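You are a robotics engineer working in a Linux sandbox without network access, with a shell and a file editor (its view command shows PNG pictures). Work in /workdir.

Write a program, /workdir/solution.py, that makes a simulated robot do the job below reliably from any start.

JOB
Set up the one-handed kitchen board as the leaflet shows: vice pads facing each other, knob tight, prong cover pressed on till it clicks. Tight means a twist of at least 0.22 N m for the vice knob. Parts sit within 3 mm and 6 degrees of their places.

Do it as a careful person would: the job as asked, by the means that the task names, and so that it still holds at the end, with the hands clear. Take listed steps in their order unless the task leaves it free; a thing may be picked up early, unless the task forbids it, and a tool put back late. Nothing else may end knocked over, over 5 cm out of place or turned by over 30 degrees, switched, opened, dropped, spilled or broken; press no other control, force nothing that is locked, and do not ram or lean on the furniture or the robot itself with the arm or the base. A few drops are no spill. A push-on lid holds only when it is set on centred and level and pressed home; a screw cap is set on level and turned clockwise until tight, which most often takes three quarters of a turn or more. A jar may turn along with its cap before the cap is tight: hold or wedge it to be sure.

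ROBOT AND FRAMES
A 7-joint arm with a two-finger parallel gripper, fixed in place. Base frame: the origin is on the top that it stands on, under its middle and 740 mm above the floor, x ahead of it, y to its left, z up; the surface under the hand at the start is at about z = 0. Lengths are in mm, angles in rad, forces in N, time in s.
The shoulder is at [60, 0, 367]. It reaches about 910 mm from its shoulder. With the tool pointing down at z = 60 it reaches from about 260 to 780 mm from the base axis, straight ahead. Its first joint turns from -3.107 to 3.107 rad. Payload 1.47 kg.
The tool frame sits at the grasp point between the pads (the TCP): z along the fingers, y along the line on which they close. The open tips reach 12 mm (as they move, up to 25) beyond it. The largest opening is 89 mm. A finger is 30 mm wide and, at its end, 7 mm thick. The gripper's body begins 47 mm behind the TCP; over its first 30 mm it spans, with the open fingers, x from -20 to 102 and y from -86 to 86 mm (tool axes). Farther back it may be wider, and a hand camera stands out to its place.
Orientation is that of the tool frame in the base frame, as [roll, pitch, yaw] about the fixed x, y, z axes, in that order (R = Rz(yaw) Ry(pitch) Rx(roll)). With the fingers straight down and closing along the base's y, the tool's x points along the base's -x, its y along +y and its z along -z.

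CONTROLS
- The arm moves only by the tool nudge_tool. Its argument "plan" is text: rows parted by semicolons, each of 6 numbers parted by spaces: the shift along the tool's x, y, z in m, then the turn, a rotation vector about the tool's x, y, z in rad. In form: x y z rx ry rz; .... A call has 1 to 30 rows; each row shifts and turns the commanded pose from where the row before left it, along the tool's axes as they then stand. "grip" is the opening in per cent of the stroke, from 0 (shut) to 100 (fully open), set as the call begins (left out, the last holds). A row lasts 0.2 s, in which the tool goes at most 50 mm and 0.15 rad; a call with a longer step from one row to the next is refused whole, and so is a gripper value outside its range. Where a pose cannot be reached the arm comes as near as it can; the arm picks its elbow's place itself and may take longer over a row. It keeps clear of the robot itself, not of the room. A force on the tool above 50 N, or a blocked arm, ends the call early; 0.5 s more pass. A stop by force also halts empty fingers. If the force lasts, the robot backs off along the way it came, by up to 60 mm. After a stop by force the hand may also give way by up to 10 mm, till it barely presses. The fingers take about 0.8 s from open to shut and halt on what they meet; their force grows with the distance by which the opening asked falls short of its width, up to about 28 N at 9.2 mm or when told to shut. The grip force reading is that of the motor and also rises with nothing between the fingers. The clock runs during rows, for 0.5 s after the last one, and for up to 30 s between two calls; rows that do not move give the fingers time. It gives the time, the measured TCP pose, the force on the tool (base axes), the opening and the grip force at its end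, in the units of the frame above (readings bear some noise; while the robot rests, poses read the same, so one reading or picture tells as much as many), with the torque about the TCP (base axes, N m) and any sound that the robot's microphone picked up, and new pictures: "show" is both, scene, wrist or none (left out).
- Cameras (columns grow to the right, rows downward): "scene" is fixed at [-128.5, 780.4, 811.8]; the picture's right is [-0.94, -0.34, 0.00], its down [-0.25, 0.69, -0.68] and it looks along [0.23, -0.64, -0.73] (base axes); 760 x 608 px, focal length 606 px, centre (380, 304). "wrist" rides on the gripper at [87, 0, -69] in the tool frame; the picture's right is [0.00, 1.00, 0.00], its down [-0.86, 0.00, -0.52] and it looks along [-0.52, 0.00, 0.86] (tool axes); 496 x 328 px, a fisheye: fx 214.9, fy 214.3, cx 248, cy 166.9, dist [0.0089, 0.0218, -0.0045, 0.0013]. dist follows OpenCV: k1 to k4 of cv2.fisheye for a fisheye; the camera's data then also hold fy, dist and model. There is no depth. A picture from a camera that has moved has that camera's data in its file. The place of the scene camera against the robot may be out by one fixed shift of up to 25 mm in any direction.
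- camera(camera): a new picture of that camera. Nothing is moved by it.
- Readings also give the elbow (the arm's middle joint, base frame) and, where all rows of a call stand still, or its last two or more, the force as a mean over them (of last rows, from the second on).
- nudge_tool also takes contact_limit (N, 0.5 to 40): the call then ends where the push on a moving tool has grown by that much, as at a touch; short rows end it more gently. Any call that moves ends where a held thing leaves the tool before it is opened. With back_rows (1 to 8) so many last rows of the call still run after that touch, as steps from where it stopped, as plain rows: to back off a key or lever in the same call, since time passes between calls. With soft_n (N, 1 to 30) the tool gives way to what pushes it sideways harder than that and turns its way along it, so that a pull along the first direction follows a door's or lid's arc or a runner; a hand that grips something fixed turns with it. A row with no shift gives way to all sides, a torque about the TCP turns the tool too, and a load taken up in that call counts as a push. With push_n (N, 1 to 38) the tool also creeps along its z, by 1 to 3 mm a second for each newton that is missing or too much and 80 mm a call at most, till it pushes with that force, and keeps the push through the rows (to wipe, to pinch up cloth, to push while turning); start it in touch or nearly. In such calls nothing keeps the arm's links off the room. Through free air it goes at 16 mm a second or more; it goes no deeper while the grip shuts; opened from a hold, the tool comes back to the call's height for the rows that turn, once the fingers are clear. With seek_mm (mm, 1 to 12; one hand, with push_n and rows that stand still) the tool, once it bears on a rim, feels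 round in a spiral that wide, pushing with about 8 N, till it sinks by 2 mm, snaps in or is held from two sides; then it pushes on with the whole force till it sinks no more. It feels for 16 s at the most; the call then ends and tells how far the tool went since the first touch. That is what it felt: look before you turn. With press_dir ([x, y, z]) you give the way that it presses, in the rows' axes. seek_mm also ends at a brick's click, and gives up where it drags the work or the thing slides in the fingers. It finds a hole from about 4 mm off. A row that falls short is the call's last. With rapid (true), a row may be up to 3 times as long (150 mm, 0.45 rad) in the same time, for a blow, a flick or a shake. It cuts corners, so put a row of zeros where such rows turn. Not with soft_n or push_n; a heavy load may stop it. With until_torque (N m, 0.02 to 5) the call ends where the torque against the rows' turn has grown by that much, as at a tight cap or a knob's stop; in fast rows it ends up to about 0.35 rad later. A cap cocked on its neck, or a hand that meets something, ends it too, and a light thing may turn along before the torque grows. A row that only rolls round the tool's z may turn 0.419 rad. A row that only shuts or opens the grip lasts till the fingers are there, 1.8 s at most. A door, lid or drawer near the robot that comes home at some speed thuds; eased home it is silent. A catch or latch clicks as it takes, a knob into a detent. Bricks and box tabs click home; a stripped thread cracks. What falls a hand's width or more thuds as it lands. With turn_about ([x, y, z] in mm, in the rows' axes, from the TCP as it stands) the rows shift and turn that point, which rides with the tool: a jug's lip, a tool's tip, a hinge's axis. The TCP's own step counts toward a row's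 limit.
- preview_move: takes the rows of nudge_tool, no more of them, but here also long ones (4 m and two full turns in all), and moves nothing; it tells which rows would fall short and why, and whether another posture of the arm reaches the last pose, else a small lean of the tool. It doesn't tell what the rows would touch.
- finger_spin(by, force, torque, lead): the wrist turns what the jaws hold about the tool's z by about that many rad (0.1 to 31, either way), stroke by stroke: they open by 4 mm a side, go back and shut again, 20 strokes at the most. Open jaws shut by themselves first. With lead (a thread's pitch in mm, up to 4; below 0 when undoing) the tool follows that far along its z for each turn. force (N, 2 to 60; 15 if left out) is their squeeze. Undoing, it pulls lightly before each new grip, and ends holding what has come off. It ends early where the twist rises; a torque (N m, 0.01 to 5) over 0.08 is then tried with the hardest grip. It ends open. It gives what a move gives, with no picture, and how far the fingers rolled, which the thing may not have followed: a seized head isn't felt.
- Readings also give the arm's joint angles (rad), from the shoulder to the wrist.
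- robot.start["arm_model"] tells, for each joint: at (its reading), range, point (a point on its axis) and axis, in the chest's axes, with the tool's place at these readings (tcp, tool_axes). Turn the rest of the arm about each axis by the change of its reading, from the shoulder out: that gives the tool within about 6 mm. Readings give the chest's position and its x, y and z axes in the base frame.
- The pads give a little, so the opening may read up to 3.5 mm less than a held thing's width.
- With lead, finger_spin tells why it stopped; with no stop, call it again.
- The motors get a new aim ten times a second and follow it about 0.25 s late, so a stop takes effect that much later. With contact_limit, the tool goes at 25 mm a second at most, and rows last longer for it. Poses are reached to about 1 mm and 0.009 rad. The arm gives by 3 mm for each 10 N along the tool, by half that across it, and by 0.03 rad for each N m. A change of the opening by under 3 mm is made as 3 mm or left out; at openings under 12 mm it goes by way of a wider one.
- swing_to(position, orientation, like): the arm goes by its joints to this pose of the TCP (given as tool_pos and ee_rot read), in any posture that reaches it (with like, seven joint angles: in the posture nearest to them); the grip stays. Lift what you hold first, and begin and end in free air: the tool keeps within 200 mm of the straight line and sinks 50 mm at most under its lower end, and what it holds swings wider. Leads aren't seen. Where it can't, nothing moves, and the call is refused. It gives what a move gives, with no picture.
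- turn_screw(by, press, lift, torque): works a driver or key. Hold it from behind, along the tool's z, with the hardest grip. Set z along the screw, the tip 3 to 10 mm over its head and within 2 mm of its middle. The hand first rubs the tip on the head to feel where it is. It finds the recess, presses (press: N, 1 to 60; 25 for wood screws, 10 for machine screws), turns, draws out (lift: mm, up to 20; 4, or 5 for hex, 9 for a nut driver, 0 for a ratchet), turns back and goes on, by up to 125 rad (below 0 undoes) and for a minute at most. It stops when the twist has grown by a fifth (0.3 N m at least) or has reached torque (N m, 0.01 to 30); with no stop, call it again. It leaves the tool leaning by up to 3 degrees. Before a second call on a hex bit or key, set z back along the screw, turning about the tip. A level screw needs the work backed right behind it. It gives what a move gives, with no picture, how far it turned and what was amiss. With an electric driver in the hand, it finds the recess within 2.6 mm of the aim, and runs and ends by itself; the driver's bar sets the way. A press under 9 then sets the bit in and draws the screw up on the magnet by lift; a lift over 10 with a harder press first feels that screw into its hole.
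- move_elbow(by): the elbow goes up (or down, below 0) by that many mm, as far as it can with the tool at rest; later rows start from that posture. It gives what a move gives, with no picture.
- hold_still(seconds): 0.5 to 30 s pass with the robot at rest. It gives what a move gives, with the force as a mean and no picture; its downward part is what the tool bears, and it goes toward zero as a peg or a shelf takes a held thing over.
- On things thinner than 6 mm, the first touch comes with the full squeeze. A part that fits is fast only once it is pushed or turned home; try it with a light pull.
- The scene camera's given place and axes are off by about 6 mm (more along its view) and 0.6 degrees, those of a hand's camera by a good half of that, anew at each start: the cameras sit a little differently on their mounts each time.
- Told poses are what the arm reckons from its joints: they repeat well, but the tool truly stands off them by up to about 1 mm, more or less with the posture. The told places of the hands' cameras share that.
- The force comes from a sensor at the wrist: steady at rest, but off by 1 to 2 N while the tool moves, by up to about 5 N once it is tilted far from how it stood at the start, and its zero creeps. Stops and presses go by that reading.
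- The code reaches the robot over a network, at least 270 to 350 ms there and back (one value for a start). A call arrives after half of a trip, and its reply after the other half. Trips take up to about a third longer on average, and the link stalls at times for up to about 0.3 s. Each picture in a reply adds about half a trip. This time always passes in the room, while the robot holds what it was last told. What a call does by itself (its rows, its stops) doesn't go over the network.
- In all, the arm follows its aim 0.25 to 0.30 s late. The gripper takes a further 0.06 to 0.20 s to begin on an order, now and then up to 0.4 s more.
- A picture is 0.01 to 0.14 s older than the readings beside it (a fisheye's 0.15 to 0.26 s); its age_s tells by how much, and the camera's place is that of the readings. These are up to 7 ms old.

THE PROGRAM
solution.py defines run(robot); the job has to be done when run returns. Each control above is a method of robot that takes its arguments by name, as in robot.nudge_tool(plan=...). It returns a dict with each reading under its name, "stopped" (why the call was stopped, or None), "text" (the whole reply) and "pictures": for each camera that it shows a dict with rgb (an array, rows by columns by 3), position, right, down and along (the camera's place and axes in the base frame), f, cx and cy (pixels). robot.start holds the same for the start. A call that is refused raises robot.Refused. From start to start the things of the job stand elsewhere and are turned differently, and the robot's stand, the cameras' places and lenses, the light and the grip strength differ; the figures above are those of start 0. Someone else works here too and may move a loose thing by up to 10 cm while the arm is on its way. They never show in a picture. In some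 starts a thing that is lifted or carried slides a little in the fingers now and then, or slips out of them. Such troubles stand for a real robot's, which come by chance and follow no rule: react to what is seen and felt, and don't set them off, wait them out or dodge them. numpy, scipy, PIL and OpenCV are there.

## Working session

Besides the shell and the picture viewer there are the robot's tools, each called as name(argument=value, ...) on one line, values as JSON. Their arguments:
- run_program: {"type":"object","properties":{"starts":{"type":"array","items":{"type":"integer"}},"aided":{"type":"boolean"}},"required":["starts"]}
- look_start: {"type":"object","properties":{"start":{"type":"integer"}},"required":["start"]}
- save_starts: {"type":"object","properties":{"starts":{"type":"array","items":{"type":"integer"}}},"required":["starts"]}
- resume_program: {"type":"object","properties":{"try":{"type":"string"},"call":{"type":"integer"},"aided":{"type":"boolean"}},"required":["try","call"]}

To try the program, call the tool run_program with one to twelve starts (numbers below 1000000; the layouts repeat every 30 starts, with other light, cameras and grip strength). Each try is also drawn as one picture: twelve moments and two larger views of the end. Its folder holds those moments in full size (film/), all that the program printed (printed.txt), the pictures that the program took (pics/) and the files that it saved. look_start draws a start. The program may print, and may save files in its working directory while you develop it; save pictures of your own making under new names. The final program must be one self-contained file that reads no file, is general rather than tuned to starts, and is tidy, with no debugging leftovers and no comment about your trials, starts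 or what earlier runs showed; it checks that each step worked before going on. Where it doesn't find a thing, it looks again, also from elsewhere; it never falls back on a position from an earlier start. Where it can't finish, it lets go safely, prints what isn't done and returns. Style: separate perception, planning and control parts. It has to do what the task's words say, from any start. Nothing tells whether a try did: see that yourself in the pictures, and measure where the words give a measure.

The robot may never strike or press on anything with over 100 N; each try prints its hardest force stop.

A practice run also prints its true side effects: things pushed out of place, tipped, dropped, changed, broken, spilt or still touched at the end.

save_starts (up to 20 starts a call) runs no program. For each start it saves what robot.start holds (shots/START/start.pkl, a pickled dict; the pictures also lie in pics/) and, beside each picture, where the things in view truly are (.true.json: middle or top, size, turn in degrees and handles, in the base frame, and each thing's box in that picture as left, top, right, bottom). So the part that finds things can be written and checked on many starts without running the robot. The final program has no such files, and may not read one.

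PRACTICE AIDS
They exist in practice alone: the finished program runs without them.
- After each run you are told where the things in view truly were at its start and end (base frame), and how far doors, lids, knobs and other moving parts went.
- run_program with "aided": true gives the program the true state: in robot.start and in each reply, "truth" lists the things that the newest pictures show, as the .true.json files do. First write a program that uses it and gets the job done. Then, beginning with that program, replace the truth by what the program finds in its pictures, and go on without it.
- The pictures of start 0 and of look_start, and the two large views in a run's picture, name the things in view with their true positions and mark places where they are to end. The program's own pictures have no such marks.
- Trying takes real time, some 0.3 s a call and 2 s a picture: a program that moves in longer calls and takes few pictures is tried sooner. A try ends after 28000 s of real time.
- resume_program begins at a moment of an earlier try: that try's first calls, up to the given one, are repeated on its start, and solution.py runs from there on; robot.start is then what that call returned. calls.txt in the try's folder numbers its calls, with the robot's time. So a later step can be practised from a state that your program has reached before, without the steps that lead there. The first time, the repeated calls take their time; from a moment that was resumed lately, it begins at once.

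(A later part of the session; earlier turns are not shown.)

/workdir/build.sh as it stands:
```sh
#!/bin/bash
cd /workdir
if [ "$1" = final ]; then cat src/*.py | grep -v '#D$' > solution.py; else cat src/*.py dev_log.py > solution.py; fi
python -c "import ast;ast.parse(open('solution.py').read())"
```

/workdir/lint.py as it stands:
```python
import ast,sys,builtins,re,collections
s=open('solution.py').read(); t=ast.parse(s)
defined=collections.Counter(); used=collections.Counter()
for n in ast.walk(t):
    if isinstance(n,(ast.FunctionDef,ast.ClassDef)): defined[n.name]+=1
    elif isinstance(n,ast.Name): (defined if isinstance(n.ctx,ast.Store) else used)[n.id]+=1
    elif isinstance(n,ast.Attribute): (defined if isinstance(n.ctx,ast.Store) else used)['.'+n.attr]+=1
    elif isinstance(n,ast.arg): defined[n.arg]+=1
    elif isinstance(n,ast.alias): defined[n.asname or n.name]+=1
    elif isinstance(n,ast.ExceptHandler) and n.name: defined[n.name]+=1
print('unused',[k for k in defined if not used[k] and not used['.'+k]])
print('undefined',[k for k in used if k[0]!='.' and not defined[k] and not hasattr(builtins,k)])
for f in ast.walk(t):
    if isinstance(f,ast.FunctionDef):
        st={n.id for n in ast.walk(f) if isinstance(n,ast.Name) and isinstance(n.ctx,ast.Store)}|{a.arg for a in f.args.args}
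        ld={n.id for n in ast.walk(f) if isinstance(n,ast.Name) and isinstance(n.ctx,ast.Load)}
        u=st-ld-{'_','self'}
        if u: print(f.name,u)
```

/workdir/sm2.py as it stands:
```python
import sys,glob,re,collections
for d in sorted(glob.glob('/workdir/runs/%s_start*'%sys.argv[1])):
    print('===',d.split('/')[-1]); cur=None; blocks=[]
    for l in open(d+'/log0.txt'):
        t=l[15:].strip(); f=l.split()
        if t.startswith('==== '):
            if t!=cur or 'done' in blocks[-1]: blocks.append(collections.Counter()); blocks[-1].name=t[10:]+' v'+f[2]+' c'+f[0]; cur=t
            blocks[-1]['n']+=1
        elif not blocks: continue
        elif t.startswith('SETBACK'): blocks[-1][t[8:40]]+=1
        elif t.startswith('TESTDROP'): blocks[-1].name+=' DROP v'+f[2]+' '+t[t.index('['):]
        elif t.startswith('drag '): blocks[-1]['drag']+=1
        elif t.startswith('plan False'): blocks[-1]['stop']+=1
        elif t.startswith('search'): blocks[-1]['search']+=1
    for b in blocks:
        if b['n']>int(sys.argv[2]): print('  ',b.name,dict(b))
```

```bash
cd /workdir; grep -v "board \|in hand" runs/036_start4/log0.txt | cut -c1-200 | head -60; python sm2.py 036 0 | cut -c1-200
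```

```text
   0   894   0 ==== step long bread guard
   1   896   0    no path [-1.314 -1.288  1.597  2.918 -1.611 -1.288  2.152] [ 0.521 -0.086  0.209  2.937 -0.229  0.619  2.769]
   4   913   0    unfolded [-0.658 -0.703  0.719  2.491 -2.677 -1.255  3.009] [226.6  97.9 328.1] [-45.0, 125.1, 616.1]
  14   930   3 admit long bread guard [234.6 103.9   6.5] [0. 1. 0.] q0.77 a0.84 p8294
  24   960   6 admit long bread guard [234.3 103.9   6.5] [0. 1. 0.] q0.81 a0.96 p6835
  24   960   6 drag [235.438 104.482  41.851] [-0.298 -0.17  -0.939] [-11.897  -1.566   0.   ]
  30   998   6    cut: stopped in row 9: the force on the tool changed by as much as was aske [235.4 104.8  36.1] [-0.4  0.3  0.3]
  30   998   6    pressed [-0.038  0.318 -5.751  0.001 -0.001  0.   ] [-0.4  0.3  0.3]
  31  1000   6    dragged [-9.638 -0.482 -5.551  0.003 -0.006 -0.002] [ 1.4 -0.2  5.8] 0.353, 1.576] elbow: [167.9, 67.1, 636.1] joints allow a turn about the tool's z of: [2.269, -5.411] chest positi
  34  1005   6 ==== step long bread guard
  45  1023   9 admit long bread guard [224.5 102.9   6.4] [-0.  1.  0.] q0.83 a0.92 p7329
  45  1023   9 drag [225.634 103.487  41.806] [-0.298 -0.17  -0.939] [17.846 -2.349  0.   ]
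  55  1075   9    cut: stopped in row 9: the force on the tool changed by as much as was aske [226.3 104.1  36.1] [-0.4  0.2  0.3]
  55  1075   9    pressed [ 0.666  0.613 -5.706 -0.002  0.004  0.   ] [-0.4  0.2  0.3]
  56  1077   9    dragged [16.666 -1.987 -5.806 -0.002  0.008  0.   ] [-3.   0.8  7.9] 1.573] elbow: [177.0, 63.9, 632.8] joints allow a turn about the tool's z of: [5.411, -2.269] chest position: [-0
  59  1082   9 ==== step long bread guard
  68  1098  12 admit long bread guard [239.4  99.7   6.1] [-0.  1.  0.] q0.79 a0.86 p6090
  69  1129  12 plan False c5.5 w20 [257  96  28] tilt0 [531 206  28] tilt0
  71  1134  13    pre-grasp q0.91 a0.95 [-1.611  0.13  -0.009 -0.    -0.     0.001]
  77  1146  13    gripped 19.9 28.0 [ 0.466 -0.493 -0.435 -0.001  0.003 -0.009] [-0.15 -0.02  0.16]
  79  1151  13 refused [-0.606  0.389  1.29   2.56   2.182 -0.532 -1.229] [-0.28   0.4    0.877  2.413  1.481 -0.161 -0.072] it found no way there; nothing moved
  81  1155  13 refused [-0.284  0.41   0.883  2.402  1.513 -0.168 -0.11 ] [0.046 0.412 0.463 2.265 0.781 0.209 1.086] it found no way there; nothing moved
  93  1179  15    cut: stopped in row 12: the force on the tool changed by as much as was ask [529.8 206.6  28. ] [-0.3  0.   0.4]
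  93  1179  15    touch [-0.721  0.618  0.295 -0.004 -0.002  0.003] [-0.01  0.12  0.9 ] False
  95  1184  15 ==== step long bread guard
 105  1200  18 admit long bread guard [535.4 224.5   6.2] [-0.  1. -0.] q0.78 a0.95 p10849
 106  1224  18 plan False c5.1 w20 [539 230  32] tilt30 [525 247  67] tilt60
 113  1238  19    pre-grasp q1.00 a0.99 [-0.377 -0.008 -0.044 -0.     0.     0.   ]
 119  1250  19    gripped 19.9 27.5 [-0.009  0.135 -0.374  0.007  0.003  0.002] [-0.59  0.19 -0.1 ]
 132  1278  21    cut: stopped in row 12: the force on the tool changed by as much as was ask [525.3 246.3  66.8] [-0.5  0.1  0.7]
 132  1278  21    touch [-0.097  0.072  0.224 -0.002 -0.004  0.001] [-0.22  0.04  1.31] False
 134  1283  21 ==== step long bread guard
 146  1304  24 admit long bread guard [536.5 222.7  60.2] [-1.  0. -0.] q0.83 a0.83 p6640
 147  1309  24 plan True c3.9 w12 [518 215  81] tilt30 [212   2  57] tilt60
 151  1316  25    pre-grasp q0.96 a0.94 [-0.06   0.105 -0.12   0.     0.    -0.   ]
 158  1331  25    gripped 12.0 27.6 [ 0.297 -0.979 -0.007 -0.001  0.    -0.006] [-0.38 -0.45  0.01]
 178  1362  27    lined up [-0.225 -0.352 15.753 -0.003  0.002 -0.001]
 179  1367  27    cut: stopped in row 23: the force on the tool changed by as much as was ask [213.2   3.3  56.7] [ 0.6 -0.2  0.2]
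 179  1367  27    touch [ 0.275  0.148 -0.247 -0.001  0.001 -0.001] [ 1.2 -0.2  1.1] False
 187  1380  29 inspect long bread guard q0.99 a0.89 [-0.59  -0.618 -0.193 -0.004 -0.004  0.002]
 187  1380  29 ==== step prong holder
 198  1400  32 admit prong holder [410.1 283.1  13.6] [ 0. -0.  1.] q0.69 a0.83 p6624
 198  1400  32    ends 0.73
 199  1404  32 plan True c2.7 w40 [410 283  40] tilt0 [361 -17  55] tilt0
 203  1410  33    pre-grasp q0.72 a0.84 [ 0.104 -0.077 -0.002 -0.     0.    -0.   ]
 209  1423  33    gripped 39.7 27.1 [ 0.13   0.56   0.464 -0.002  0.001 -0.003] [-0.55 -0.33  0.52]
 219  1443  35    lined up [-0.513 -0.318 15.156  0.    -0.001 -0.   ]
 220  1448  35    cut: stopped in row 23: the force on the tool changed by as much as was ask [361.5 -17.2  56.3] [-0.7 -0.3  1.1]
 220  1448  35    touch [-0.013 -0.018  0.356  0.    -0.001 -0.   ] [-0.4 -0.1  1. ] False
 226  1458  37 inspect prong holder q0.90 a0.51 [ 0.485  0.105 -0.208 -0.002  0.003 -0.   ]
 226  1458  37 ==== step prong cover
 236  1478  40 admit prong cover [ 24.2 333.5  18.4] [0. 0. 1.] q1.00 a0.82 p9797
 236  1478  40    ends 0.64
 237  1482  40 plan True c2.2 w48 [ 24 334  43] tilt0 [361 -17  71] tilt0
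 241  1492  41    pre-grasp q1.00 a0.76 [ 0.165  0.123 -0.036 -0.     0.    -0.   ]
 243  1500  41    gripped 47.7 27.4 [ 0.017 -0.287 -0.292  0.001 -0.002 -0.001] [-0.44 -0.17  0.56]
 260  1527  43    lined up [-0.582 -0.14  36.323  0.009  0.001  0.003]
 262  1539  43    touch [ 1.118 -0.14  -3.477  0.001 -0.005  0.001] [-3.8 -0.1 18.4] False
 269  1549  45 inspect prong cover q1.00 a0.69 [ 0.058 -0.421  1.182 -0.006  0.006  0.   ]
 275  1562  45    HEARD heard: snap stopped in row 19: the force on the tool changed by as much as was a
=== 036_start4
   long bread guard v0 c0 {'n': 5, 'drag': 2, 'stop': 2}
   prong holder v29 c187 {'n': 1}
   prong cover v37 c226 {'n': 1}
   fixed vice jaw v47 c280 {'n': 2, 'stop': 1}
   sliding vice jaw v61 c363 {'n': 1}
   vice knob v69 c406 {'n': 1}
   jar peg v77 c510 {'n': 3}
    v101 c639 {'n': 1}
```

```bash
cd /workdir && ./build.sh final && python lint.py; awk 'length>120' solution.py; rm -rf src_036; cp -r src src_036; ./build.sh
```

```text
unused ['_']
undefined []
```

run_program(starts=[42,43,44,45,46,47,48,49,50,51,52,53])

```text
start 42: the program ran to its end; ended at 1176 s after 613 calls; force stops 0; side effects: none; picture: runs/037_start42/film.png
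truly, at the start (base frame, mm): long bread guard middle [537.0, 310.0, 17.0], turned 147.0 degrees; short bread guard middle [579.0, 24.0, 17.0], turned 148.0 degrees; prong holder middle [301.0, 215.0, 23.0], turned 21.0 degrees; fixed vice jaw middle [694.0, 242.0, 10.0], turned -94.0 degrees; sliding vice jaw middle [170.0, -346.0, 17.0], turned 165.0 degrees; jar peg middle [184.0, -226.0, 27.0], turned -148.0 degrees; jar peg middle [248.0, -453.0, 27.0], turned -16.0 degrees; prong cover middle [610.0, 351.0, 19.0], turned -169.0 degrees; parts block middle [534.0, 159.0, 10.0], turned -135.0 degrees; one-handed kitchen board middle [339.0, -71.0, 26.0], turned -135.0 degrees; leaflet middle [606.0, -170.0, 133.0], turned -135.0 degrees
truly, at the end (base frame, mm): long bread guard middle [333.0, 56.0, 32.0], turned -135.0 degrees; short bread guard middle [417.0, 71.0, 32.0], turned -45.0 degrees; fixed vice jaw middle [276.0, -218.0, 39.0], turned 135.0 degrees; sliding vice jaw middle [351.0, -144.0, 45.0], turned -136.0 degrees; jar peg middle [224.0, -119.0, 41.0], turned 97.0 degrees; jar peg middle [301.0, -99.0, 41.0], turned -103.0 degrees; jar peg middle [244.0, -42.0, 41.0], turned 29.0 degrees; prong cover middle [445.0, -43.0, 48.0], turned -20.0 degrees; vice knob middle [367.0, -127.0, 53.0], turned 101.0 degrees; one-handed kitchen board middle [339.0, -70.0, 26.0], turned -135.0 degrees; leaflet middle [606.0, -170.0, 133.0], turned -135.0 degrees; parts block middle [85.0, -219.0, 10.0], turned -135.0 degrees; parts block middle [534.0, 159.0, 10.0], turned -135.0 degrees
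The board is set up.

start 43: the program ran to its end; ended at 1213 s after 603 calls; force stops 0; side effects: none; picture: runs/037_start43/film.png
truly, at the start (base frame, mm): long bread guard middle [216.0, 598.0, 17.0], turned 119.0 degrees; short bread guard middle [387.0, 384.0, 6.0], turned 116.0 degrees; prong holder middle [72.0, 267.0, 23.0], turned -63.0 degrees; fixed vice jaw middle [443.0, 486.0, 10.0], turned 56.0 degrees; sliding vice jaw middle [396.0, -218.0, 17.0], turned 83.0 degrees; jar peg middle [314.0, -111.0, 27.0], turned 29.0 degrees; jar peg middle [421.0, -130.0, 27.0], turned 97.0 degrees; prong cover middle [62.0, 485.0, 19.0], turned 24.0 degrees; vice knob middle [286.0, -213.0, 14.0], turned 2.0 degrees; parts block middle [287.0, 364.0, 10.0], turned -86.0 degrees
truly, at the end (base frame, mm): long bread guard middle [196.0, 175.0, 32.0], turned 90.0 degrees; short bread guard middle [246.0, 244.0, 32.0], turned 180.0 degrees; fixed vice jaw middle [348.0, -60.0, 39.0], turned 180.0 degrees; sliding vice jaw middle [350.0, 46.0, 45.0], turned -91.0 degrees; jar peg middle [241.0, -27.0, 41.0], turned 104.0 degrees; jar peg middle [202.0, 43.0, 41.0], turned -85.0 degrees; jar peg middle [282.0, 42.0, 41.0], turned 127.0 degrees; prong cover middle [346.0, 184.0, 48.0], turned 38.0 degrees; vice knob middle [349.0, 69.0, 53.0], turned -59.0 degrees; one-handed kitchen board middle [290.0, 89.0, 26.0], turned -90.0 degrees; leaflet middle [565.0, 61.0, 133.0], turned -90.0 degrees; parts block middle [215.0, -195.0, 10.0], turned -90.0 degrees; parts block middle [287.0, 364.0, 10.0], turned -86.0 degrees
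The board is set up.

start 44: the program ran to its end; ended at 1285 s after 634 calls; force stops 0; side effects: none; picture: runs/037_start44/film.png
truly, at the start (base frame, mm): long bread guard middle [392.0, 412.0, 20.0], turned 154.0 degrees; short bread guard middle [159.0, 527.0, 17.0], turned 119.0 degrees; prong holder middle [406.0, 493.0, 23.0], turned -37.0 degrees; fixed vice jaw middle [35.0, 303.0, 10.0], turned -117.0 degrees; sliding vice jaw middle [317.0, -166.0, 17.0], turned -130.0 degrees; jar peg middle [50.0, -244.0, 27.0], turned -76.0 degrees; jar peg middle [431.0, -136.0, 27.0], turned 104.0 degrees; jar peg middle [290.0, -303.0, 27.0], turned 113.0 degrees; prong cover middle [342.0, 604.0, 19.0], turned 107.0 degrees; vice knob middle [478.0, -261.0, 14.0], turned -43.0 degrees; leaflet middle [541.0, 121.0, 133.0], turned -85.0 degrees; one-handed kitchen board middle [290.0, 90.0, 26.0], turned -90.0 degrees; parts block middle [265.0, 390.0, 10.0], turned -90.0 degrees
truly, at the end (base frame, mm): long bread guard middle [196.0, 175.0, 32.0], turned 90.0 degrees; short bread guard middle [246.0, 244.0, 32.0], turned 180.0 degrees; fixed vice jaw middle [348.0, -60.0, 39.0], turned 179.0 degrees; sliding vice jaw middle [350.0, 46.0, 45.0], turned -90.0 degrees; jar peg middle [202.0, 42.0, 41.0], turned 44.0 degrees; jar peg middle [241.0, -27.0, 41.0], turned 103.0 degrees; jar peg middle [282.0, 42.0, 41.0], turned 158.0 degrees; prong cover middle [346.0, 184.0, 48.0], turned -163.0 degrees; vice knob middle [349.0, 68.0, 53.0], turned -155.0 degrees; one-handed kitchen board middle [290.0, 89.0, 26.0], turned -90.0 degrees; leaflet middle [541.0, 121.0, 133.0], turned -85.0 degrees; parts block middle [215.0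, -195.0, 10.0], turned -90.0 degrees; parts block middle [265.0, 390.0, 10.0], turned -90.0 degrees
The board is set up.

start 45: the program ran to its end; ended at 1342 s after 679 calls; force stops 0; side effects: none; picture: runs/037_start45/film.png
truly, at the start (base frame, mm): long bread guard middle [152.0, 607.0, 17.0], turned 15.0 degrees; short bread guard middle [128.0, 429.0, 17.0], turned -64.0 degrees; prong holder middle [519.0, 579.0, 23.0], turned -38.0 degrees; fixed vice jaw middle [161.0, 711.0, 10.0], turned 163.0 degrees; sliding vice jaw middle [391.0, -61.0, 17.0], turned -99.0 degrees; jar peg middle [477.0, -162.0, 27.0], turned -12.0 degrees; jar peg middle [331.0, -166.0, 27.0], turned -120.0 degrees; jar peg middle [144.0, -270.0, 27.0], turned 32.0 degrees; prong cover middle [291.0, 637.0, 19.0], turned -149.0 degrees; vice knob middle [311.0, -42.0, 14.0], turned -88.0 degrees; leaflet middle [564.0, 215.0, 133.0], turned -93.0 degrees; one-handed kitchen board middle [290.0, 190.0, 26.0], turned -90.0 degrees; parts block middle [215.0, -95.0, 10.0], turned -90.0 degrees
truly, at the end (base frame, mm): long bread guard middle [196.0, 275.0, 32.0], turned 90.0 degrees; short bread guard middle [245.0, 345.0, 32.0], turned 0.0 degrees; fixed vice jaw middle [350.0, 42.0, 39.0], turned 180.0 degrees; sliding vice jaw middle [350.0, 147.0, 45.0], turned -90.0 degrees; jar peg middle [283.0, 143.0, 41.0], turned 34.0 degrees; jar peg middle [243.0, 74.0, 41.0], turned -75.0 degrees; jar peg middle [203.0, 144.0, 41.0], turned -178.0 degrees; prong cover middle [344.0, 285.0, 48.0], turned 90.0 degrees; vice knob middle [350.0, 170.0, 53.0], turned 75.0 degrees; one-handed kitchen board middle [290.0, 190.0, 26.0], turned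 -90.0 degrees; parts block middle [215.0, -95.0, 10.0], turned -90.0 degrees; leaflet middle [564.0, 215.0, 133.0], turned -93.0 degrees; parts block middle [265.0, 490.0, 10.0], turned -90.0 degrees
The board is set up.

start 46: the program ran to its end; ended at 1237 s after 621 calls; force stops 0; side effects: none; picture: runs/037_start46/film.png
truly, at the start (base frame, mm): long bread guard middle [109.0, 344.0, 20.0], turned 12.0 degrees; short bread guard middle [453.0, 422.0, 17.0], turned -57.0 degrees; prong holder middle [231.0, 530.0, 23.0], turned 50.0 degrees; fixed vice jaw middle [43.0, 467.0, 10.0], turned -163.0 degrees; sliding vice jaw middle [403.0, -262.0, 17.0], turned 143.0 degrees; jar peg middle [63.0, -273.0, 27.0], turned 169.0 degrees; jar peg middle [166.0, -457.0, 27.0], turned 161.0 degrees; jar peg middle [230.0, -361.0, 27.0], turned 0.0 degrees; prong cover middle [31.0, 241.0, 19.0], turned -63.0 degrees; vice knob middle [246.0, -190.0, 14.0], turned 81.0 degrees; leaflet middle [480.0, 121.0, 133.0], turned -87.0 degrees; one-handed kitchen board middle [240.0, 40.0, 26.0], turned -90.0 degrees; parts block middle [241.0, 324.0, 10.0], turned -80.0 degrees
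truly, at the end (base frame, mm): long bread guard middle [183.0, 142.0, 32.0], turned 82.0 degrees; short bread guard middle [241.0, 205.0, 32.0], turned 172.0 degrees; fixed vice jaw middle [304.0, -109.0, 39.0], turned 172.0 degrees; sliding vice jaw middle [319.0, -4.0, 45.0], turned -98.0 degrees; jar peg middle [251.0, 0.0, 41.0], turned -108.0 degrees; jar peg middle [173.0, 11.0, 41.0], turned -102.0 degrees; jar peg middle [203.0, -63.0, 41.0], turned 53.0 degrees; prong cover middle [332.0, 132.0, 48.0], turned -85.0 degrees; vice knob middle [322.0, 18.0, 53.0], turned -167.0 degrees; one-handed kitchen board middle [265.0, 46.0, 26.0], turned -98.0 degrees; leaflet middle [491.0, 118.0, 133.0], turned -90.0 degrees; parts block middle [165.0, -245.0, 10.0], turned -90.0 degrees; parts block middle [241.0, 324.0, 10.0], turned -80.0 degrees
The board is set up.

start 47: the program ran to its end; ended at 1223 s after 610 calls; force stops 0; side effects: none; picture: runs/037_start47/film.png
truly, at the start (base frame, mm): long bread guard middle [476.0, 382.0, 17.0], turned 62.0 degrees; short bread guard middle [806.0, 155.0, 17.0], turned 160.0 degrees; prong holder middle [788.0, 339.0, 23.0], turned 5.0 degrees; fixed vice jaw middle [623.0, 392.0, 10.0], turned -30.0 degrees; sliding vice jaw middle [65.0, -265.0, 17.0], turned 162.0 degrees; jar peg middle [200.0, 60.0, 27.0], turned -172.0 degrees; jar peg middle [176.0, -250.0, 27.0], turned 84.0 degrees; jar peg middle [369.0, -254.0, 27.0], turned -70.0 degrees; prong cover middle [657.0, 183.0, 19.0], turned 48.0 degrees; vice knob middle [350.0, -186.0, 14.0], turned 82.0 degrees; leaflet middle [615.0, -91.0, 133.0], turned -137.0 degrees; one-handed kitchen board middle [410.0,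 71.0, 26.0], turned -135.0 degrees; parts block middle [156.0, -78.0, 10.0], turned -135.0 degrees
truly, at the end (base frame, mm): long bread guard middle [404.0, 197.0, 32.0], turned 45.0 degrees; short bread guard middle [487.0, 212.0, 32.0], turned -45.0 degrees; fixed vice jaw middle [347.0, -77.0, 39.0], turned 135.0 degrees; sliding vice jaw middle [422.0, -2.0, 45.0], turned -135.0 degrees; jar peg middle [295.0, 22.0, 41.0], turned -157.0 degrees; jar peg middle [316.0, 99.0, 41.0], turned 145.0 degrees; jar peg middle [371.0, 43.0, 41.0], turned -175.0 degrees; prong cover middle [516.0, 99.0, 48.0], turned -12.0 degrees; vice knob middle [438.0, 14.0, 53.0], turned -25.0 degrees; one-handed kitchen board middle [410.0, 71.0, 26.0], turned -135.0 degrees; parts block middle [156.0, -78.0, 10.0], turned -135.0 degrees; leaflet middle [615.0, -91.0, 133.0], turned -137.0 degrees; parts block middle [581.0, 282.0, 10.0], turned -136.0 degrees
The board is set up.

start 48: the program ran to its end; ended at 1334 s after 694 calls; force stops 0; side effects: none; picture: runs/037_start48/film.png
truly, at the start (base frame, mm): long bread guard middle [286.0, 179.0, 17.0], turned 31.0 degrees; short bread guard middle [544.0, 314.0, 17.0], turned -64.0 degrees; prong holder middle [387.0, 303.0, 23.0], turned -59.0 degrees; fixed vice jaw middle [613.0, 148.0, 10.0], turned -164.0 degrees; sliding vice jaw middle [78.0, -399.0, 17.0], turned 75.0 degrees; jar peg middle [348.0, -269.0, 27.0], turned -161.0 degrees; jar peg middle [241.0, -375.0, 27.0], turned 139.0 degrees; prong cover middle [588.0, -59.0, 19.0], turned 32.0 degrees; vice knob middle [137.0, -307.0, 14.0], turned 96.0 degrees; leaflet middle [468.0, -342.0, 133.0], turned -136.0 degrees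; one-handed kitchen board middle [269.0, -141.0, 26.0], turned -135.0 degrees; parts block middle [463.0, 88.0, 10.0], turned -135.0 degrees
truly, at the end (base frame, mm): long bread guard middle [262.0, -14.0, 32.0], turned 45.0 degrees; short bread guard middle [346.0, 1.0, 32.0], turned 135.0 degrees; fixed vice jaw middle [205.0, -287.0, 39.0], turned 135.0 degrees; sliding vice jaw middle [280.0, -214.0, 45.0], turned -135.0 degrees; jar peg middle [153.0, -188.0, 41.0], turned 124.0 degrees; jar peg middle [230.0, -168.0, 41.0], turned 169.0 degrees; jar peg middle [174.0, -112.0, 41.0], turned -19.0 degrees; prong cover middle [374.0, -112.0, 48.0], turned 174.0 degrees; vice knob middle [296.0, -197.0, 53.0], turned -116.0 degrees; one-handed kitchen board middle [268.0, -140.0, 26.0], turned -135.0 degrees; parts block middle [14.0, -290.0, 10.0], turned -135.0 degrees; leaflet middle [468.0, -342.0, 133.0], turned -136.0 degrees
The board is set up.

start 49: the program ran to its end; ended at 1229 s after 631 calls; force stops 0; side effects: none; picture: runs/037_start49/film.png
truly, at the start (base frame, mm): long bread guard middle [126.0, 421.0, 20.0], turned 136.0 degrees; short bread guard middle [449.0, 478.0, 17.0], turned 128.0 degrees; prong holder middle [105.0, 266.0, 23.0], turned 100.0 degrees; fixed vice jaw middle [133.0, 654.0, 10.0], turned 137.0 degrees; sliding vice jaw middle [390.0, -205.0, 17.0], turned 119.0 degrees; jar peg middle [430.0, 25.0, 27.0], turned -99.0 degrees; jar peg middle [115.0, -276.0, 27.0], turned -56.0 degrees; jar peg middle [286.0, -115.0, 27.0], turned 34.0 degrees; prong cover middle [379.0, 646.0, 19.0], turned -3.0 degrees; vice knob middle [384.0, -101.0, 14.0], turned -109.0 degrees; parts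 block middle [241.0, 442.0, 10.0], turned -94.0 degrees; one-handed kitchen board middle [290.0, 140.0, 26.0], turned -90.0 degrees
truly, at the end (base frame, mm): long bread guard middle [196.0, 225.0, 32.0], turned 90.0 degrees; short bread guard middle [245.0, 295.0, 32.0], turned 0.0 degrees; fixed vice jaw middle [350.0, -9.0, 39.0], turned 180.0 degrees; sliding vice jaw middle [350.0, 96.0, 45.0], turned -90.0 degrees; jar peg middle [243.0, 24.0, 41.0], turned 67.0 degrees; jar peg middle [203.0, 93.0, 41.0], turned 50.0 degrees; jar peg middle [283.0, 93.0, 41.0], turned 94.0 degrees; prong cover middle [346.0, 235.0, 48.0], turned -18.0 degrees; vice knob middle [350.0, 120.0, 53.0], turned 67.0 degrees; one-handed kitchen board middle [290.0, 140.0, 26.0], turned -90.0 degrees; leaflet middle [565.0, 69.0, 133.0], turned -91.0 degrees; parts block middle [215.0, -145.0, 10.0], turned -90.0 degrees; parts block middle [241.0, 442.0, 10.0], turned -94.0 degrees
The board is set up.

start 50: the program ran to its end; ended at 1380 s after 714 calls; force stops 0; side effects: none; picture: runs/037_start50/film.png
truly, at the start (base frame, mm): long bread guard middle [437.0, 173.0, 17.0], turned 89.0 degrees; short bread guard middle [362.0, 397.0, 6.0], turned 62.0 degrees; prong holder middle [469.0, 419.0, 23.0], turned 142.0 degrees; fixed vice jaw middle [300.0, 549.0, 10.0], turned -169.0 degrees; sliding vice jaw middle [439.0, -263.0, 17.0], turned 141.0 degrees; jar peg middle [211.0, -276.0, 11.0], turned -144.0 degrees; jar peg middle [428.0, -25.0, 27.0], turned -8.0 degrees; jar peg middle [412.0, -142.0, 27.0], turned -104.0 degrees; prong cover middle [54.0, 428.0, 19.0], turned 111.0 degrees; vice knob middle [269.0, -159.0, 14.0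], turned 112.0 degrees; parts block middle [259.0, 368.0, 10.0], turned -82.0 degrees; one-handed kitchen board middle [290.0, 90.0, 26.0], turned -90.0 degrees
truly, at the end (base frame, mm): long bread guard middle [196.0, 176.0, 32.0], turned 90.0 degrees; short bread guard middle [246.0, 245.0, 32.0], turned 0.0 degrees; fixed vice jaw middle [348.0, -59.0, 39.0], turned 179.0 degrees; sliding vice jaw middle [350.0, 47.0, 45.0], turned -90.0 degrees; jar peg middle [282.0, 43.0, 41.0], turned 105.0 degrees; jar peg middle [242.0, -26.0, 41.0], turned 173.0 degrees; jar peg middle [202.0, 44.0, 41.0], turned -59.0 degrees; prong cover middle [346.0, 185.0, 48.0], turned -141.0 degrees; vice knob middle [349.0, 69.0, 53.0], turned 31.0 degrees; one-handed kitchen board middle [289.0, 90.0, 26.0], turned -91.0 degrees; leaflet middle [562.0, 91.0, 133.0], turned -90.0 degrees; parts block middle [140.0, -186.0, 10.0], turned -57.0 degrees; parts block middle [259.0, 368.0, 10.0], turned -82.0 degrees
The board is set up.

start 51: the program ran to its end; ended at 1550 s after 774 calls; force stops 0; side effects: none; picture: runs/037_start51/film.png
truly, at the start (base frame, mm): long bread guard middle [214.0, 401.0, 6.0], turned 165.0 degrees; short bread guard middle [91.0, 546.0, 17.0], turned -141.0 degrees; prong holder middle [398.0, 439.0, 23.0], turned -145.0 degrees; fixed vice jaw middle [397.0, 558.0, 10.0], turned 71.0 degrees; sliding vice jaw middle [522.0, -238.0, 17.0], turned 110.0 degrees; jar peg middle [401.0, -45.0, 27.0], turned 164.0 degrees; jar peg middle [226.0, -229.0, 27.0], turned -29.0 degrees; jar peg middle [335.0, -140.0, 27.0], turned 61.0 degrees; prong cover middle [345.0, 681.0, 19.0], turned -95.0 degrees; vice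 knob middle [299.0, -30.0, 14.0], turned -103.0 degrees; leaflet middle [561.0, 183.0, 133.0], turned -91.0 degrees; parts block middle [215.0, -95.0, 10.0], turned -90.0 degrees; one-handed kitchen board middle [290.0, 190.0, 26.0], turned -90.0 degrees
truly, at the end (base frame, mm): long bread guard middle [195.0, 275.0, 32.0], turned 90.0 degrees; short bread guard middle [245.0, 345.0, 32.0], turned 0.0 degrees; fixed vice jaw middle [349.0, 41.0, 39.0], turned 180.0 degrees; sliding vice jaw middle [349.0, 146.0, 45.0], turned -90.0 degrees; jar peg middle [281.0, 142.0, 41.0], turned -136.0 degrees; jar peg middle [242.0, 74.0, 41.0], turned 1.0 degrees; jar peg middle [202.0, 143.0, 41.0], turned 125.0 degrees; prong cover middle [345.0, 285.0, 48.0], turned -125.0 degrees; vice knob middle [349.0, 169.0, 53.0], turned -149.0 degrees; one-handed kitchen board middle [289.0, 190.0, 26.0], turned -90.0 degrees; leaflet middle [561.0, 183.0, 133.0], turned -91.0 degrees; parts block middle [215.0, -95.0, 10.0], turned -90.0 degrees; parts block middle [265.0, 491.0, 10.0], turned -90.0 degrees
The board is set up.

start 52: the program ran to its end; ended at 1566 s after 789 calls; force stops 0; side effects: none; picture: runs/037_start52/film.png
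truly, at the start (base frame, mm): long bread guard middle [149.0, 361.0, 6.0], turned -100.0 degrees; short bread guard middle [426.0, 385.0, 17.0], turned 14.0 degrees; prong holder middle [292.0, 582.0, 23.0], turned -123.0 degrees; fixed vice jaw middle [401.0, 622.0, 10.0], turned 150.0 degrees; sliding vice jaw middle [401.0, -219.0, 17.0], turned -75.0 degrees; jar peg middle [309.0, -232.0, 27.0], turned -39.0 degrees; jar peg middle [256.0, -412.0, 27.0], turned 6.0 degrees; jar peg middle [320.0, -142.0, 27.0], turned -30.0 degrees; prong cover middle [513.0, 465.0, 19.0], turned 126.0 degrees; vice knob middle [403.0, -339.0, 14.0], turned 61.0 degrees; leaflet middle [540.0, 131.0, 133.0], turned -97.0 degrees; parts block middle [215.0, -195.0, 10.0], turned -90.0 degrees; one-handed kitchen board middle [290.0, 90.0, 26.0], turned -90.0 degrees
truly, at the end (base frame, mm): long bread guard middle [196.0, 175.0, 32.0], turned -90.0 degrees; short bread guard middle [245.0, 245.0, 32.0], turned 180.0 degrees; fixed vice jaw middle [348.0, -59.0, 39.0], turned -180.0 degrees; sliding vice jaw middle [350.0, 47.0, 45.0], turned -90.0 degrees; jar peg middle [282.0, 42.0, 41.0], turned 5.0 degrees; jar peg middle [202.0, 43.0, 41.0], turned 111.0 degrees; jar peg middle [242.0, -27.0, 41.0], turned -111.0 degrees; prong cover middle [345.0, 184.0, 48.0], turned -10.0 degrees; vice knob middle [349.0, 69.0, 53.0], turned -60.0 degrees; one-handed kitchen board middle [289.0, 90.0, 26.0], turned -90.0 degrees; leaflet middle [540.0, 131.0, 133.0], turned -97.0 degrees; parts block middle [215.0, -195.0, 10.0], turned -90.0 degrees; parts block middle [256.0, 361.0, 10.0], turned -84.0 degrees
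The board is set up.

start 53: the program ran to its end; ended at 1168 s after 588 calls; force stops 0; side effects: none; picture: runs/037_start53/film.png
truly, at the start (base frame, mm): long bread guard middle [385.0, 372.0, 17.0], turned 99.0 degrees; short bread guard middle [385.0, 555.0, 17.0], turned -94.0 degrees; prong holder middle [243.0, 542.0, 23.0], turned 2.0 degrees; fixed vice jaw middle [164.0, 396.0, 10.0], turned -85.0 degrees; sliding vice jaw middle [405.0, -254.0, 17.0], turned 71.0 degrees; jar peg middle [151.0, -253.0, 27.0], turned -137.0 degrees; jar peg middle [405.0, -384.0, 27.0], turned -146.0 degrees; jar peg middle [284.0, -249.0, 27.0], turned -25.0 degrees; prong cover middle [69.0, 306.0, 19.0], turned -117.0 degrees; vice knob middle [365.0, -140.0, 14.0], turned 61.0 degrees; parts block middle [266.0, 357.0, 10.0], turned -98.0 degrees
truly, at the end (base frame, mm): long bread guard middle [197.0, 175.0, 32.0], turned 90.0 degrees; short bread guard middle [247.0, 244.0, 32.0], turned 0.0 degrees; fixed vice jaw middle [349.0, -60.0, 39.0], turned 180.0 degrees; sliding vice jaw middle [351.0, 45.0, 45.0], turned -91.0 degrees; jar peg middle [243.0, -26.0, 41.0], turned -77.0 degrees; jar peg middle [203.0, 42.0, 41.0], turned -72.0 degrees; jar peg middle [283.0, 42.0, 41.0], turned 20.0 degrees; prong cover middle [347.0, 184.0, 48.0], turned -176.0 degrees; vice knob middle [350.0, 69.0, 53.0], turned 135.0 degrees; one-handed kitchen board middle [290.0, 89.0, 26.0], turned -90.0 degrees; leaflet middle [553.0, 86.0, 133.0], turned -90.0 degrees; parts block middle [215.0, -195.0, 10.0], turned -90.0 degrees; parts block middle [266.0, 357.0, 10.0], turned -98.0 degrees
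The board is set up.
```

```bash
cd /workdir; ls runs/037_start42 runs/037_start42/pics | head -20; python sm2.py 037 0 | grep -v "{'n': 1}\|{'n': 3}" | cut -c1-200; for d in runs/037_start*; do echo $d $(grep -c "snap" $d/log0.txt) $(grep "   stroke " $d/log0.txt | grep -v "stroke on" | tail -1 | cut -c15-60) $(grep -c "no path" $d/log0.txt); done
```

```text
runs/037_start42:
calls.txt
film
film.png
log0.txt
log1.txt
pics
printed.txt
solution.py
views.pkl

runs/037_start42/pics:
000_scene.json
000_scene.png
000_wrist.json
000_wrist.png
005_wrist.json
005_wrist.png
007_wrist.json
007_wrist.png
=== 037_start42
   sliding vice jaw v59 c251 {'n': 2, 'the fingers did not close on the': 1}
=== 037_start43
   short bread guard v19 c49 {'n': 2, 'stop': 1}
=== 037_start44
=== 037_start45
   fixed vice jaw v54 c232 {'n': 2, 'stop': 1}
    v108 c594 {'n': 2, 'in check the board has moved': 1}
=== 037_start46
=== 037_start47
=== 037_start48
   prong holder v36 c129 {'n': 2, 'the part slipped out': 1, 'search': 13}
=== 037_start49
   fixed vice jaw v51 c214 {'n': 2, 'stop': 1}
=== 037_start50
   short bread guard v19 c49 {'n': 2, 'stop': 1}
   fixed vice jaw v61 c277 {'n': 2, 'stop': 1}
=== 037_start51
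   long bread guard v29 c110 {'n': 6, 'stop': 5, 'something is in the way': 2, 'the part slipped out': 1, 'search': 1}
=== 037_start52
   long bread guard v29 c98 {'n': 3, 'stop': 2, 'the part slipped out': 1, 'search': 1}
   fixed vice jaw v71 c332 {'n': 2, 'stop': 1}
   jar peg v101 c543 {'n': 5, 'the part slipped out': 2, 'search': 2, 'stop': 1}
=== 037_start53
runs/037_start42 1 stroke 33.2 0.39 [-0.3 -0.8 0.1] [-0.2 0 0
runs/037_start43 1 stroke 35.1 0.36 [ 2. 0.8 -0.5] [-1. -0 0
runs/037_start44 1 stroke 34.9 0.36 [ 2.1 0.2 -0.9] [-0.8 -1 0
runs/037_start45 1 stroke 33.1 0.34 [ 1.6 -2.1 0.8] [-0.6 -0 0
runs/037_start46 1 stroke 35.6 0.34 [ 3. -0.7 0.8] [-0.8 -0 0
runs/037_start47 1 stroke 32.9 0.42 [-0.1 0.3 1.2] [ 0. 0 0
runs/037_start48 1 stroke 34.0 0.4 [-0.1 -0.2 -0.5] [-1. -0. 0
runs/037_start49 1 stroke 34.3 0.47 [-0.2 -0.9 2.1] [-0.7 -0 0
runs/037_start50 1 stroke 33.4 0.44 [-1.5 -2.6 -0.7] [-0.7 0 0
runs/037_start51 1 stroke 33.2 0.39 [-0.3 -0.2 2.1] [-1.5 -1 0
runs/037_start52 1 stroke 34.9 0.36 [ 1.5 -0.5 0.3] [-0.2 0 0
runs/037_start53 1 stroke 35.4 0.37 [1.2 0.2 0.5] [-1.1 -1. 0
```

```bash
cd /workdir && f(){ grep -v " board \|in hand\|stroke" runs/037_start$1/log0.txt | awk -v a=$2 -v b=$3 '$3>=a && $3<=b' | cut -c1-190; }; f 42 59 66; echo; grep " 1[01][0-9] " runs/037_start45/log0.txt | awk '$3>=107 && $3<=116' | cut -c1-170; echo; f 51 29 80; echo; grep "parts block" runs/037_start50/log0.txt | cut -c1-150
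```

```text
 251   514  59 inspect fixed vice jaw q0.95 a0.73 [ 0.019 -0.391  0.26   0.011 -0.001  0.002]
 251   514  59 ==== step sliding vice jaw
 262   534  62 admit sliding vice jaw [ 150.9 -340.5   12.2] [-0.  0.  1.] q0.90 a0.79 p19891
 263   541  62 plan True c1.6 w34 [ 158 -342   28] tilt0 [ 343 -152   55] tilt0
 268   548  63    pre-grasp q0.96 a0.73 [-0.43  -0.107 -0.164 -0.    -0.    -0.001]
 274   561  63    gripped 0.0 23.0 [-0.75   0.101 -0.306  0.001  0.008 -0.001] [ 0.14 -0.15 -0.48]
 274   561  63 SETBACK the fingers did not close on the part 
 276   566  63 ==== step sliding vice jaw
 286   583  66 admit sliding vice jaw [ 212.  -335.1   12.1] [-0.  0.  1.] q0.95 a0.80 p18556

 594  1268 108 board 1.0 0 0.0 [ 0.139 -0.233  0.084 -0.     0.    -0.   ]
 594  1268 108 inspect jar peg q0.62 a0.58 [ 0.423 -0.161  0.003 -0.007 -0.007 -0.   ]
 594  1268 108 ==== check
 605  1288 112 board 1.0 0 0.0 [-0.251  0.038 -0.057 -0.     0.     0.001]
 605  1288 112 inspect short bread guard q0.70 a0.81 [ 0.717  1.713  0.229  0.144 -0.009 -0.   ]
 613  1303 115 board 0.91 13 0.15 [ 0.24  -0.054  0.068  0.     0.     0.002]
 613  1303 115 board 0.91 13 0.15 [ 0.241 -0.054  0.068  0.     0.     0.002]

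 110   235  29 inspect short bread guard q0.92 a0.86 [ 0.019  0.407  0.072  0.001 -0.001  0.001]
 110   235  29 ==== step long bread guard
 120   255  32 admit long bread guard [212.7 396.2   5.9] [-0.  1. -0.] q0.91 a0.87 p8859
 121   263  32 plan False c9.1 w20 [231 390  32] tilt45 [ 387 -289   40] tilt45
 125   271  33    pre-grasp q1.00 a1.01 [ 0.508  0.117 -0.004 -0.     0.     0.001]
 126   277  33    cut: stopped in row 26: the force on the tool changed by as much as was ask [231.5 390.2  42.6] [ 1.2 -1.2 -1.3]
 126   277  33 SETBACK something is in the way 
 127   280  33 ==== step long bread guard
 137   298  36 admit long bread guard [212.8 396.2   5.8] [-0.  1.  0.] q0.91 a0.90 p10580
 138   306  36 plan False c10.0 w20 [234 389  32] tilt30 [ 387 -289   38] tilt60
 143   314  37    pre-grasp q1.00 a0.95 [ 0.379  0.049 -0.022 -0.    -0.    -0.001]
 149   327  37    gripped 20.0 28.1 [ 1.375 -2.211  0.694 -0.001 -0.002 -0.   ] [ 0.4  -0.04  0.29]
 150   329  37    cut: stopped in row 5: the held thing left the tool; the commanded pose is  [234.7 387.1  69.6] [ 0.7 -0.6 -0.8]
 150   329  37 LOST long bread guard 0.0 [234.7 387.1  69.6]
 150   329  37 SETBACK the part slipped out 
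 152   333  37 ==== step long bread guard
 153   334  37 search [235. 387.   0.] ['long bread guard']
 158   343  39 admit long bread guard [213.8 394.2   5.9] [ 0.  1. -0.] q0.76 a0.88 p2540
 168   364  42 admit long bread guard [214.1 394.2   6.1] [-0.  1.  0.] q0.83 a0.89 p10385
 169   373  42 plan False c3.9 w20 [220 391  28] tilt0 [ 370 -277   28] tilt0
 174   384  43    pre-grasp q0.99 a0.95 [-0.029 -0.275 -0.106  0.     0.    -0.001]
 175   391  43    cut: stopped in row 26: the force on the tool changed by as much as was ask [221.  391.5  36.4] [-0.1 -0.3  1. ]
 175   391  43 SETBACK something is in the way 
 176   394  43 ==== step long bread guard
 184   409  46 admit long bread guard [214.2 394.1   6.1] [-0.  1.  0.] q0.80 a0.89 p10351
 185   418  46 plan False c4.0 w20 [221 391  28] tilt0 [ 370 -277   28] tilt0
 188   423  47    pre-grasp q0.91 a0.91 [-1.257  0.647 -0.023 -0.    -0.    -0.   ]
 193   435  47    gripped 20.0 27.7 [-0.409 -0.272  0.055 -0.004 -0.001  0.001] [ 0.12 -0.05  0.42]
 209   467  50    cut: stopped in row 12: the force on the tool changed by as much as was ask [ 371.6 -276.6   34. ] [-0.2 -0.3  1.1]
 209   467  50    touch [ 0.255 -0.293 -0.653 -0.005 -0.003  0.001] [-0.35 -0.24  0.92] False
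 211   472  50 ==== step long bread guard
 221   492  53 admit long bread guard [ 363.9 -277.5    6.1] [-0.    0.99 -0.11] q0.91 a0.96 p10359
 222   499  53 plan False c6.9 w20 [ 340 -292   30] tilt60 [ 386 -270   88] tilt30
 227   507  54    pre-grasp q0.99 a0.99 [ 0.312  0.282 -0.005  0.    -0.     0.002]
 232   519  54    gripped 20.9 28.2 [-0.116  0.067 -0.336 -0.001  0.001  0.004] [ 0.74 -0.14  0.36]
 245   546  56    cut: stopped in row 12: the force on the tool changed by as much as was ask [ 385.8 -270.9   88.4] [-0.9 -0.6  1.2]
 245   546  56    touch [-0.145 -0.638  0.73   0.003  0.001  0.004] [0.   0.37 1.19] False
 247   550  56 ==== step long bread guard
 257   567  59 admit long bread guard [ 363.7 -278.9   60.2] [-1. -0. -0.] q0.78 a0.83 p7031
 258   572  59 plan True c3.1 w12 [ 375 -300   66] tilt60 [196 280  60] tilt30
 264   582  60    pre-grasp q0.99 a0.84 [-0.332  0.114 -0.149 -0.     0.001 -0.001]
 270   597  60    gripped 11.9 27.7 [ 0.015  0.1   -0.451 -0.001  0.001 -0.   ] [-1.64  0.61  3.  ]
 287   626  62    lined up [ 0.097 -0.449 16.512 -0.002  0.    -0.001]
 288   631  62    cut: stopped in row 22: the force on the tool changed by as much as was ask [196.1 279.9  60.4] [-0.1 -2.1  0.1]
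 288   631  62    touch [-0.003  0.251  1.012 -0.     0.    -0.001] [-0.3 -0.4  1.7] False
 295   643  64 inspect long bread guard q0.99 a0.91 [-0.442 -0.489  0.055 -0.006  0.002  0.001]
 295   643  64 ==== step prong holder
 305   664  67 admit prong holder [397.8 438.6  13.5] [ 0. -0.  1.] q0.66 a0.78 p6290
 305   664  67    ends 0.75
 306   676  67 plan True c2.7 w40 [398 439  40] tilt0 [345 284  55] tilt0
 309   681  68    pre-grasp q0.67 a0.76 [ 0.355  0.148 -0.021 -0.     0.     0.   ]
 315   694  68    gripped 39.1 27.4 [-0.616  0.112  0.158  0.001 -0.001 -0.001] [-0.08 -0.19  0.69]
 326   717  70    lined up [-0.243  0.301 14.905  0.002 -0.004 -0.005]
 327   723  70    cut: stopped in row 22: the force on the tool changed by as much as was ask [346.  285.3  55.5] [-0.9 -0.5  1.5]
 327   723  70    touch [-0.143  0.301  0.505  0.002 -0.004 -0.005] [-0.9 -0.6  1.3] False
 334   735  72 inspect prong holder q0.93 a0.48 [-0.391  0.422 -0.242 -0.004 -0.019  0.   ]
 334   735  72 ==== step prong cover
 346   757  75 admit prong cover [344.8 680.7  18.2] [ 0. -0.  1.] q0.99 a0.91 p8842
 346   757  75    ends 0.72
 347   761  75 plan True c2.4 w48 [343 675  41] tilt15 [341 280  70] tilt15
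 351   768  76    pre-grasp q0.98 a0.82 [-0.166  0.247 -0.067 -0.     0.    -0.   ]
 357   780  76    gripped 46.7 27.7 [ 0.031 -0.082  0.376 -0.006  0.001 -0.004] [-0.05  0.49  1.36]
 374   806  79    lined up [ 0.104 -0.394 36.152 -0.003 -0.006  0.001]
 376   818  79    HEARD heard: snap stopped in row 20: the force on the tool changed by as much as was a
 376   818  79    cut: stopped in row 20: the force on the tool changed by as much as was ask [341.9 280.9  70.7] [-0.7 -0.3  2.4]
 376   818  79    touch [ 0.804  0.606 -0.648  0.004 -0.     0.001] [-0.7 -0.5  1.9] True

  49    90  19 admit parts block [258.7 369.   10. ] [-0.  0.  1.] q0.87 a0.81 p15592
  49    90  19 admit parts block [ 140.6 -187.2   10.1] [-0.  0.  1.] q0.86 a0.71 p6778
```

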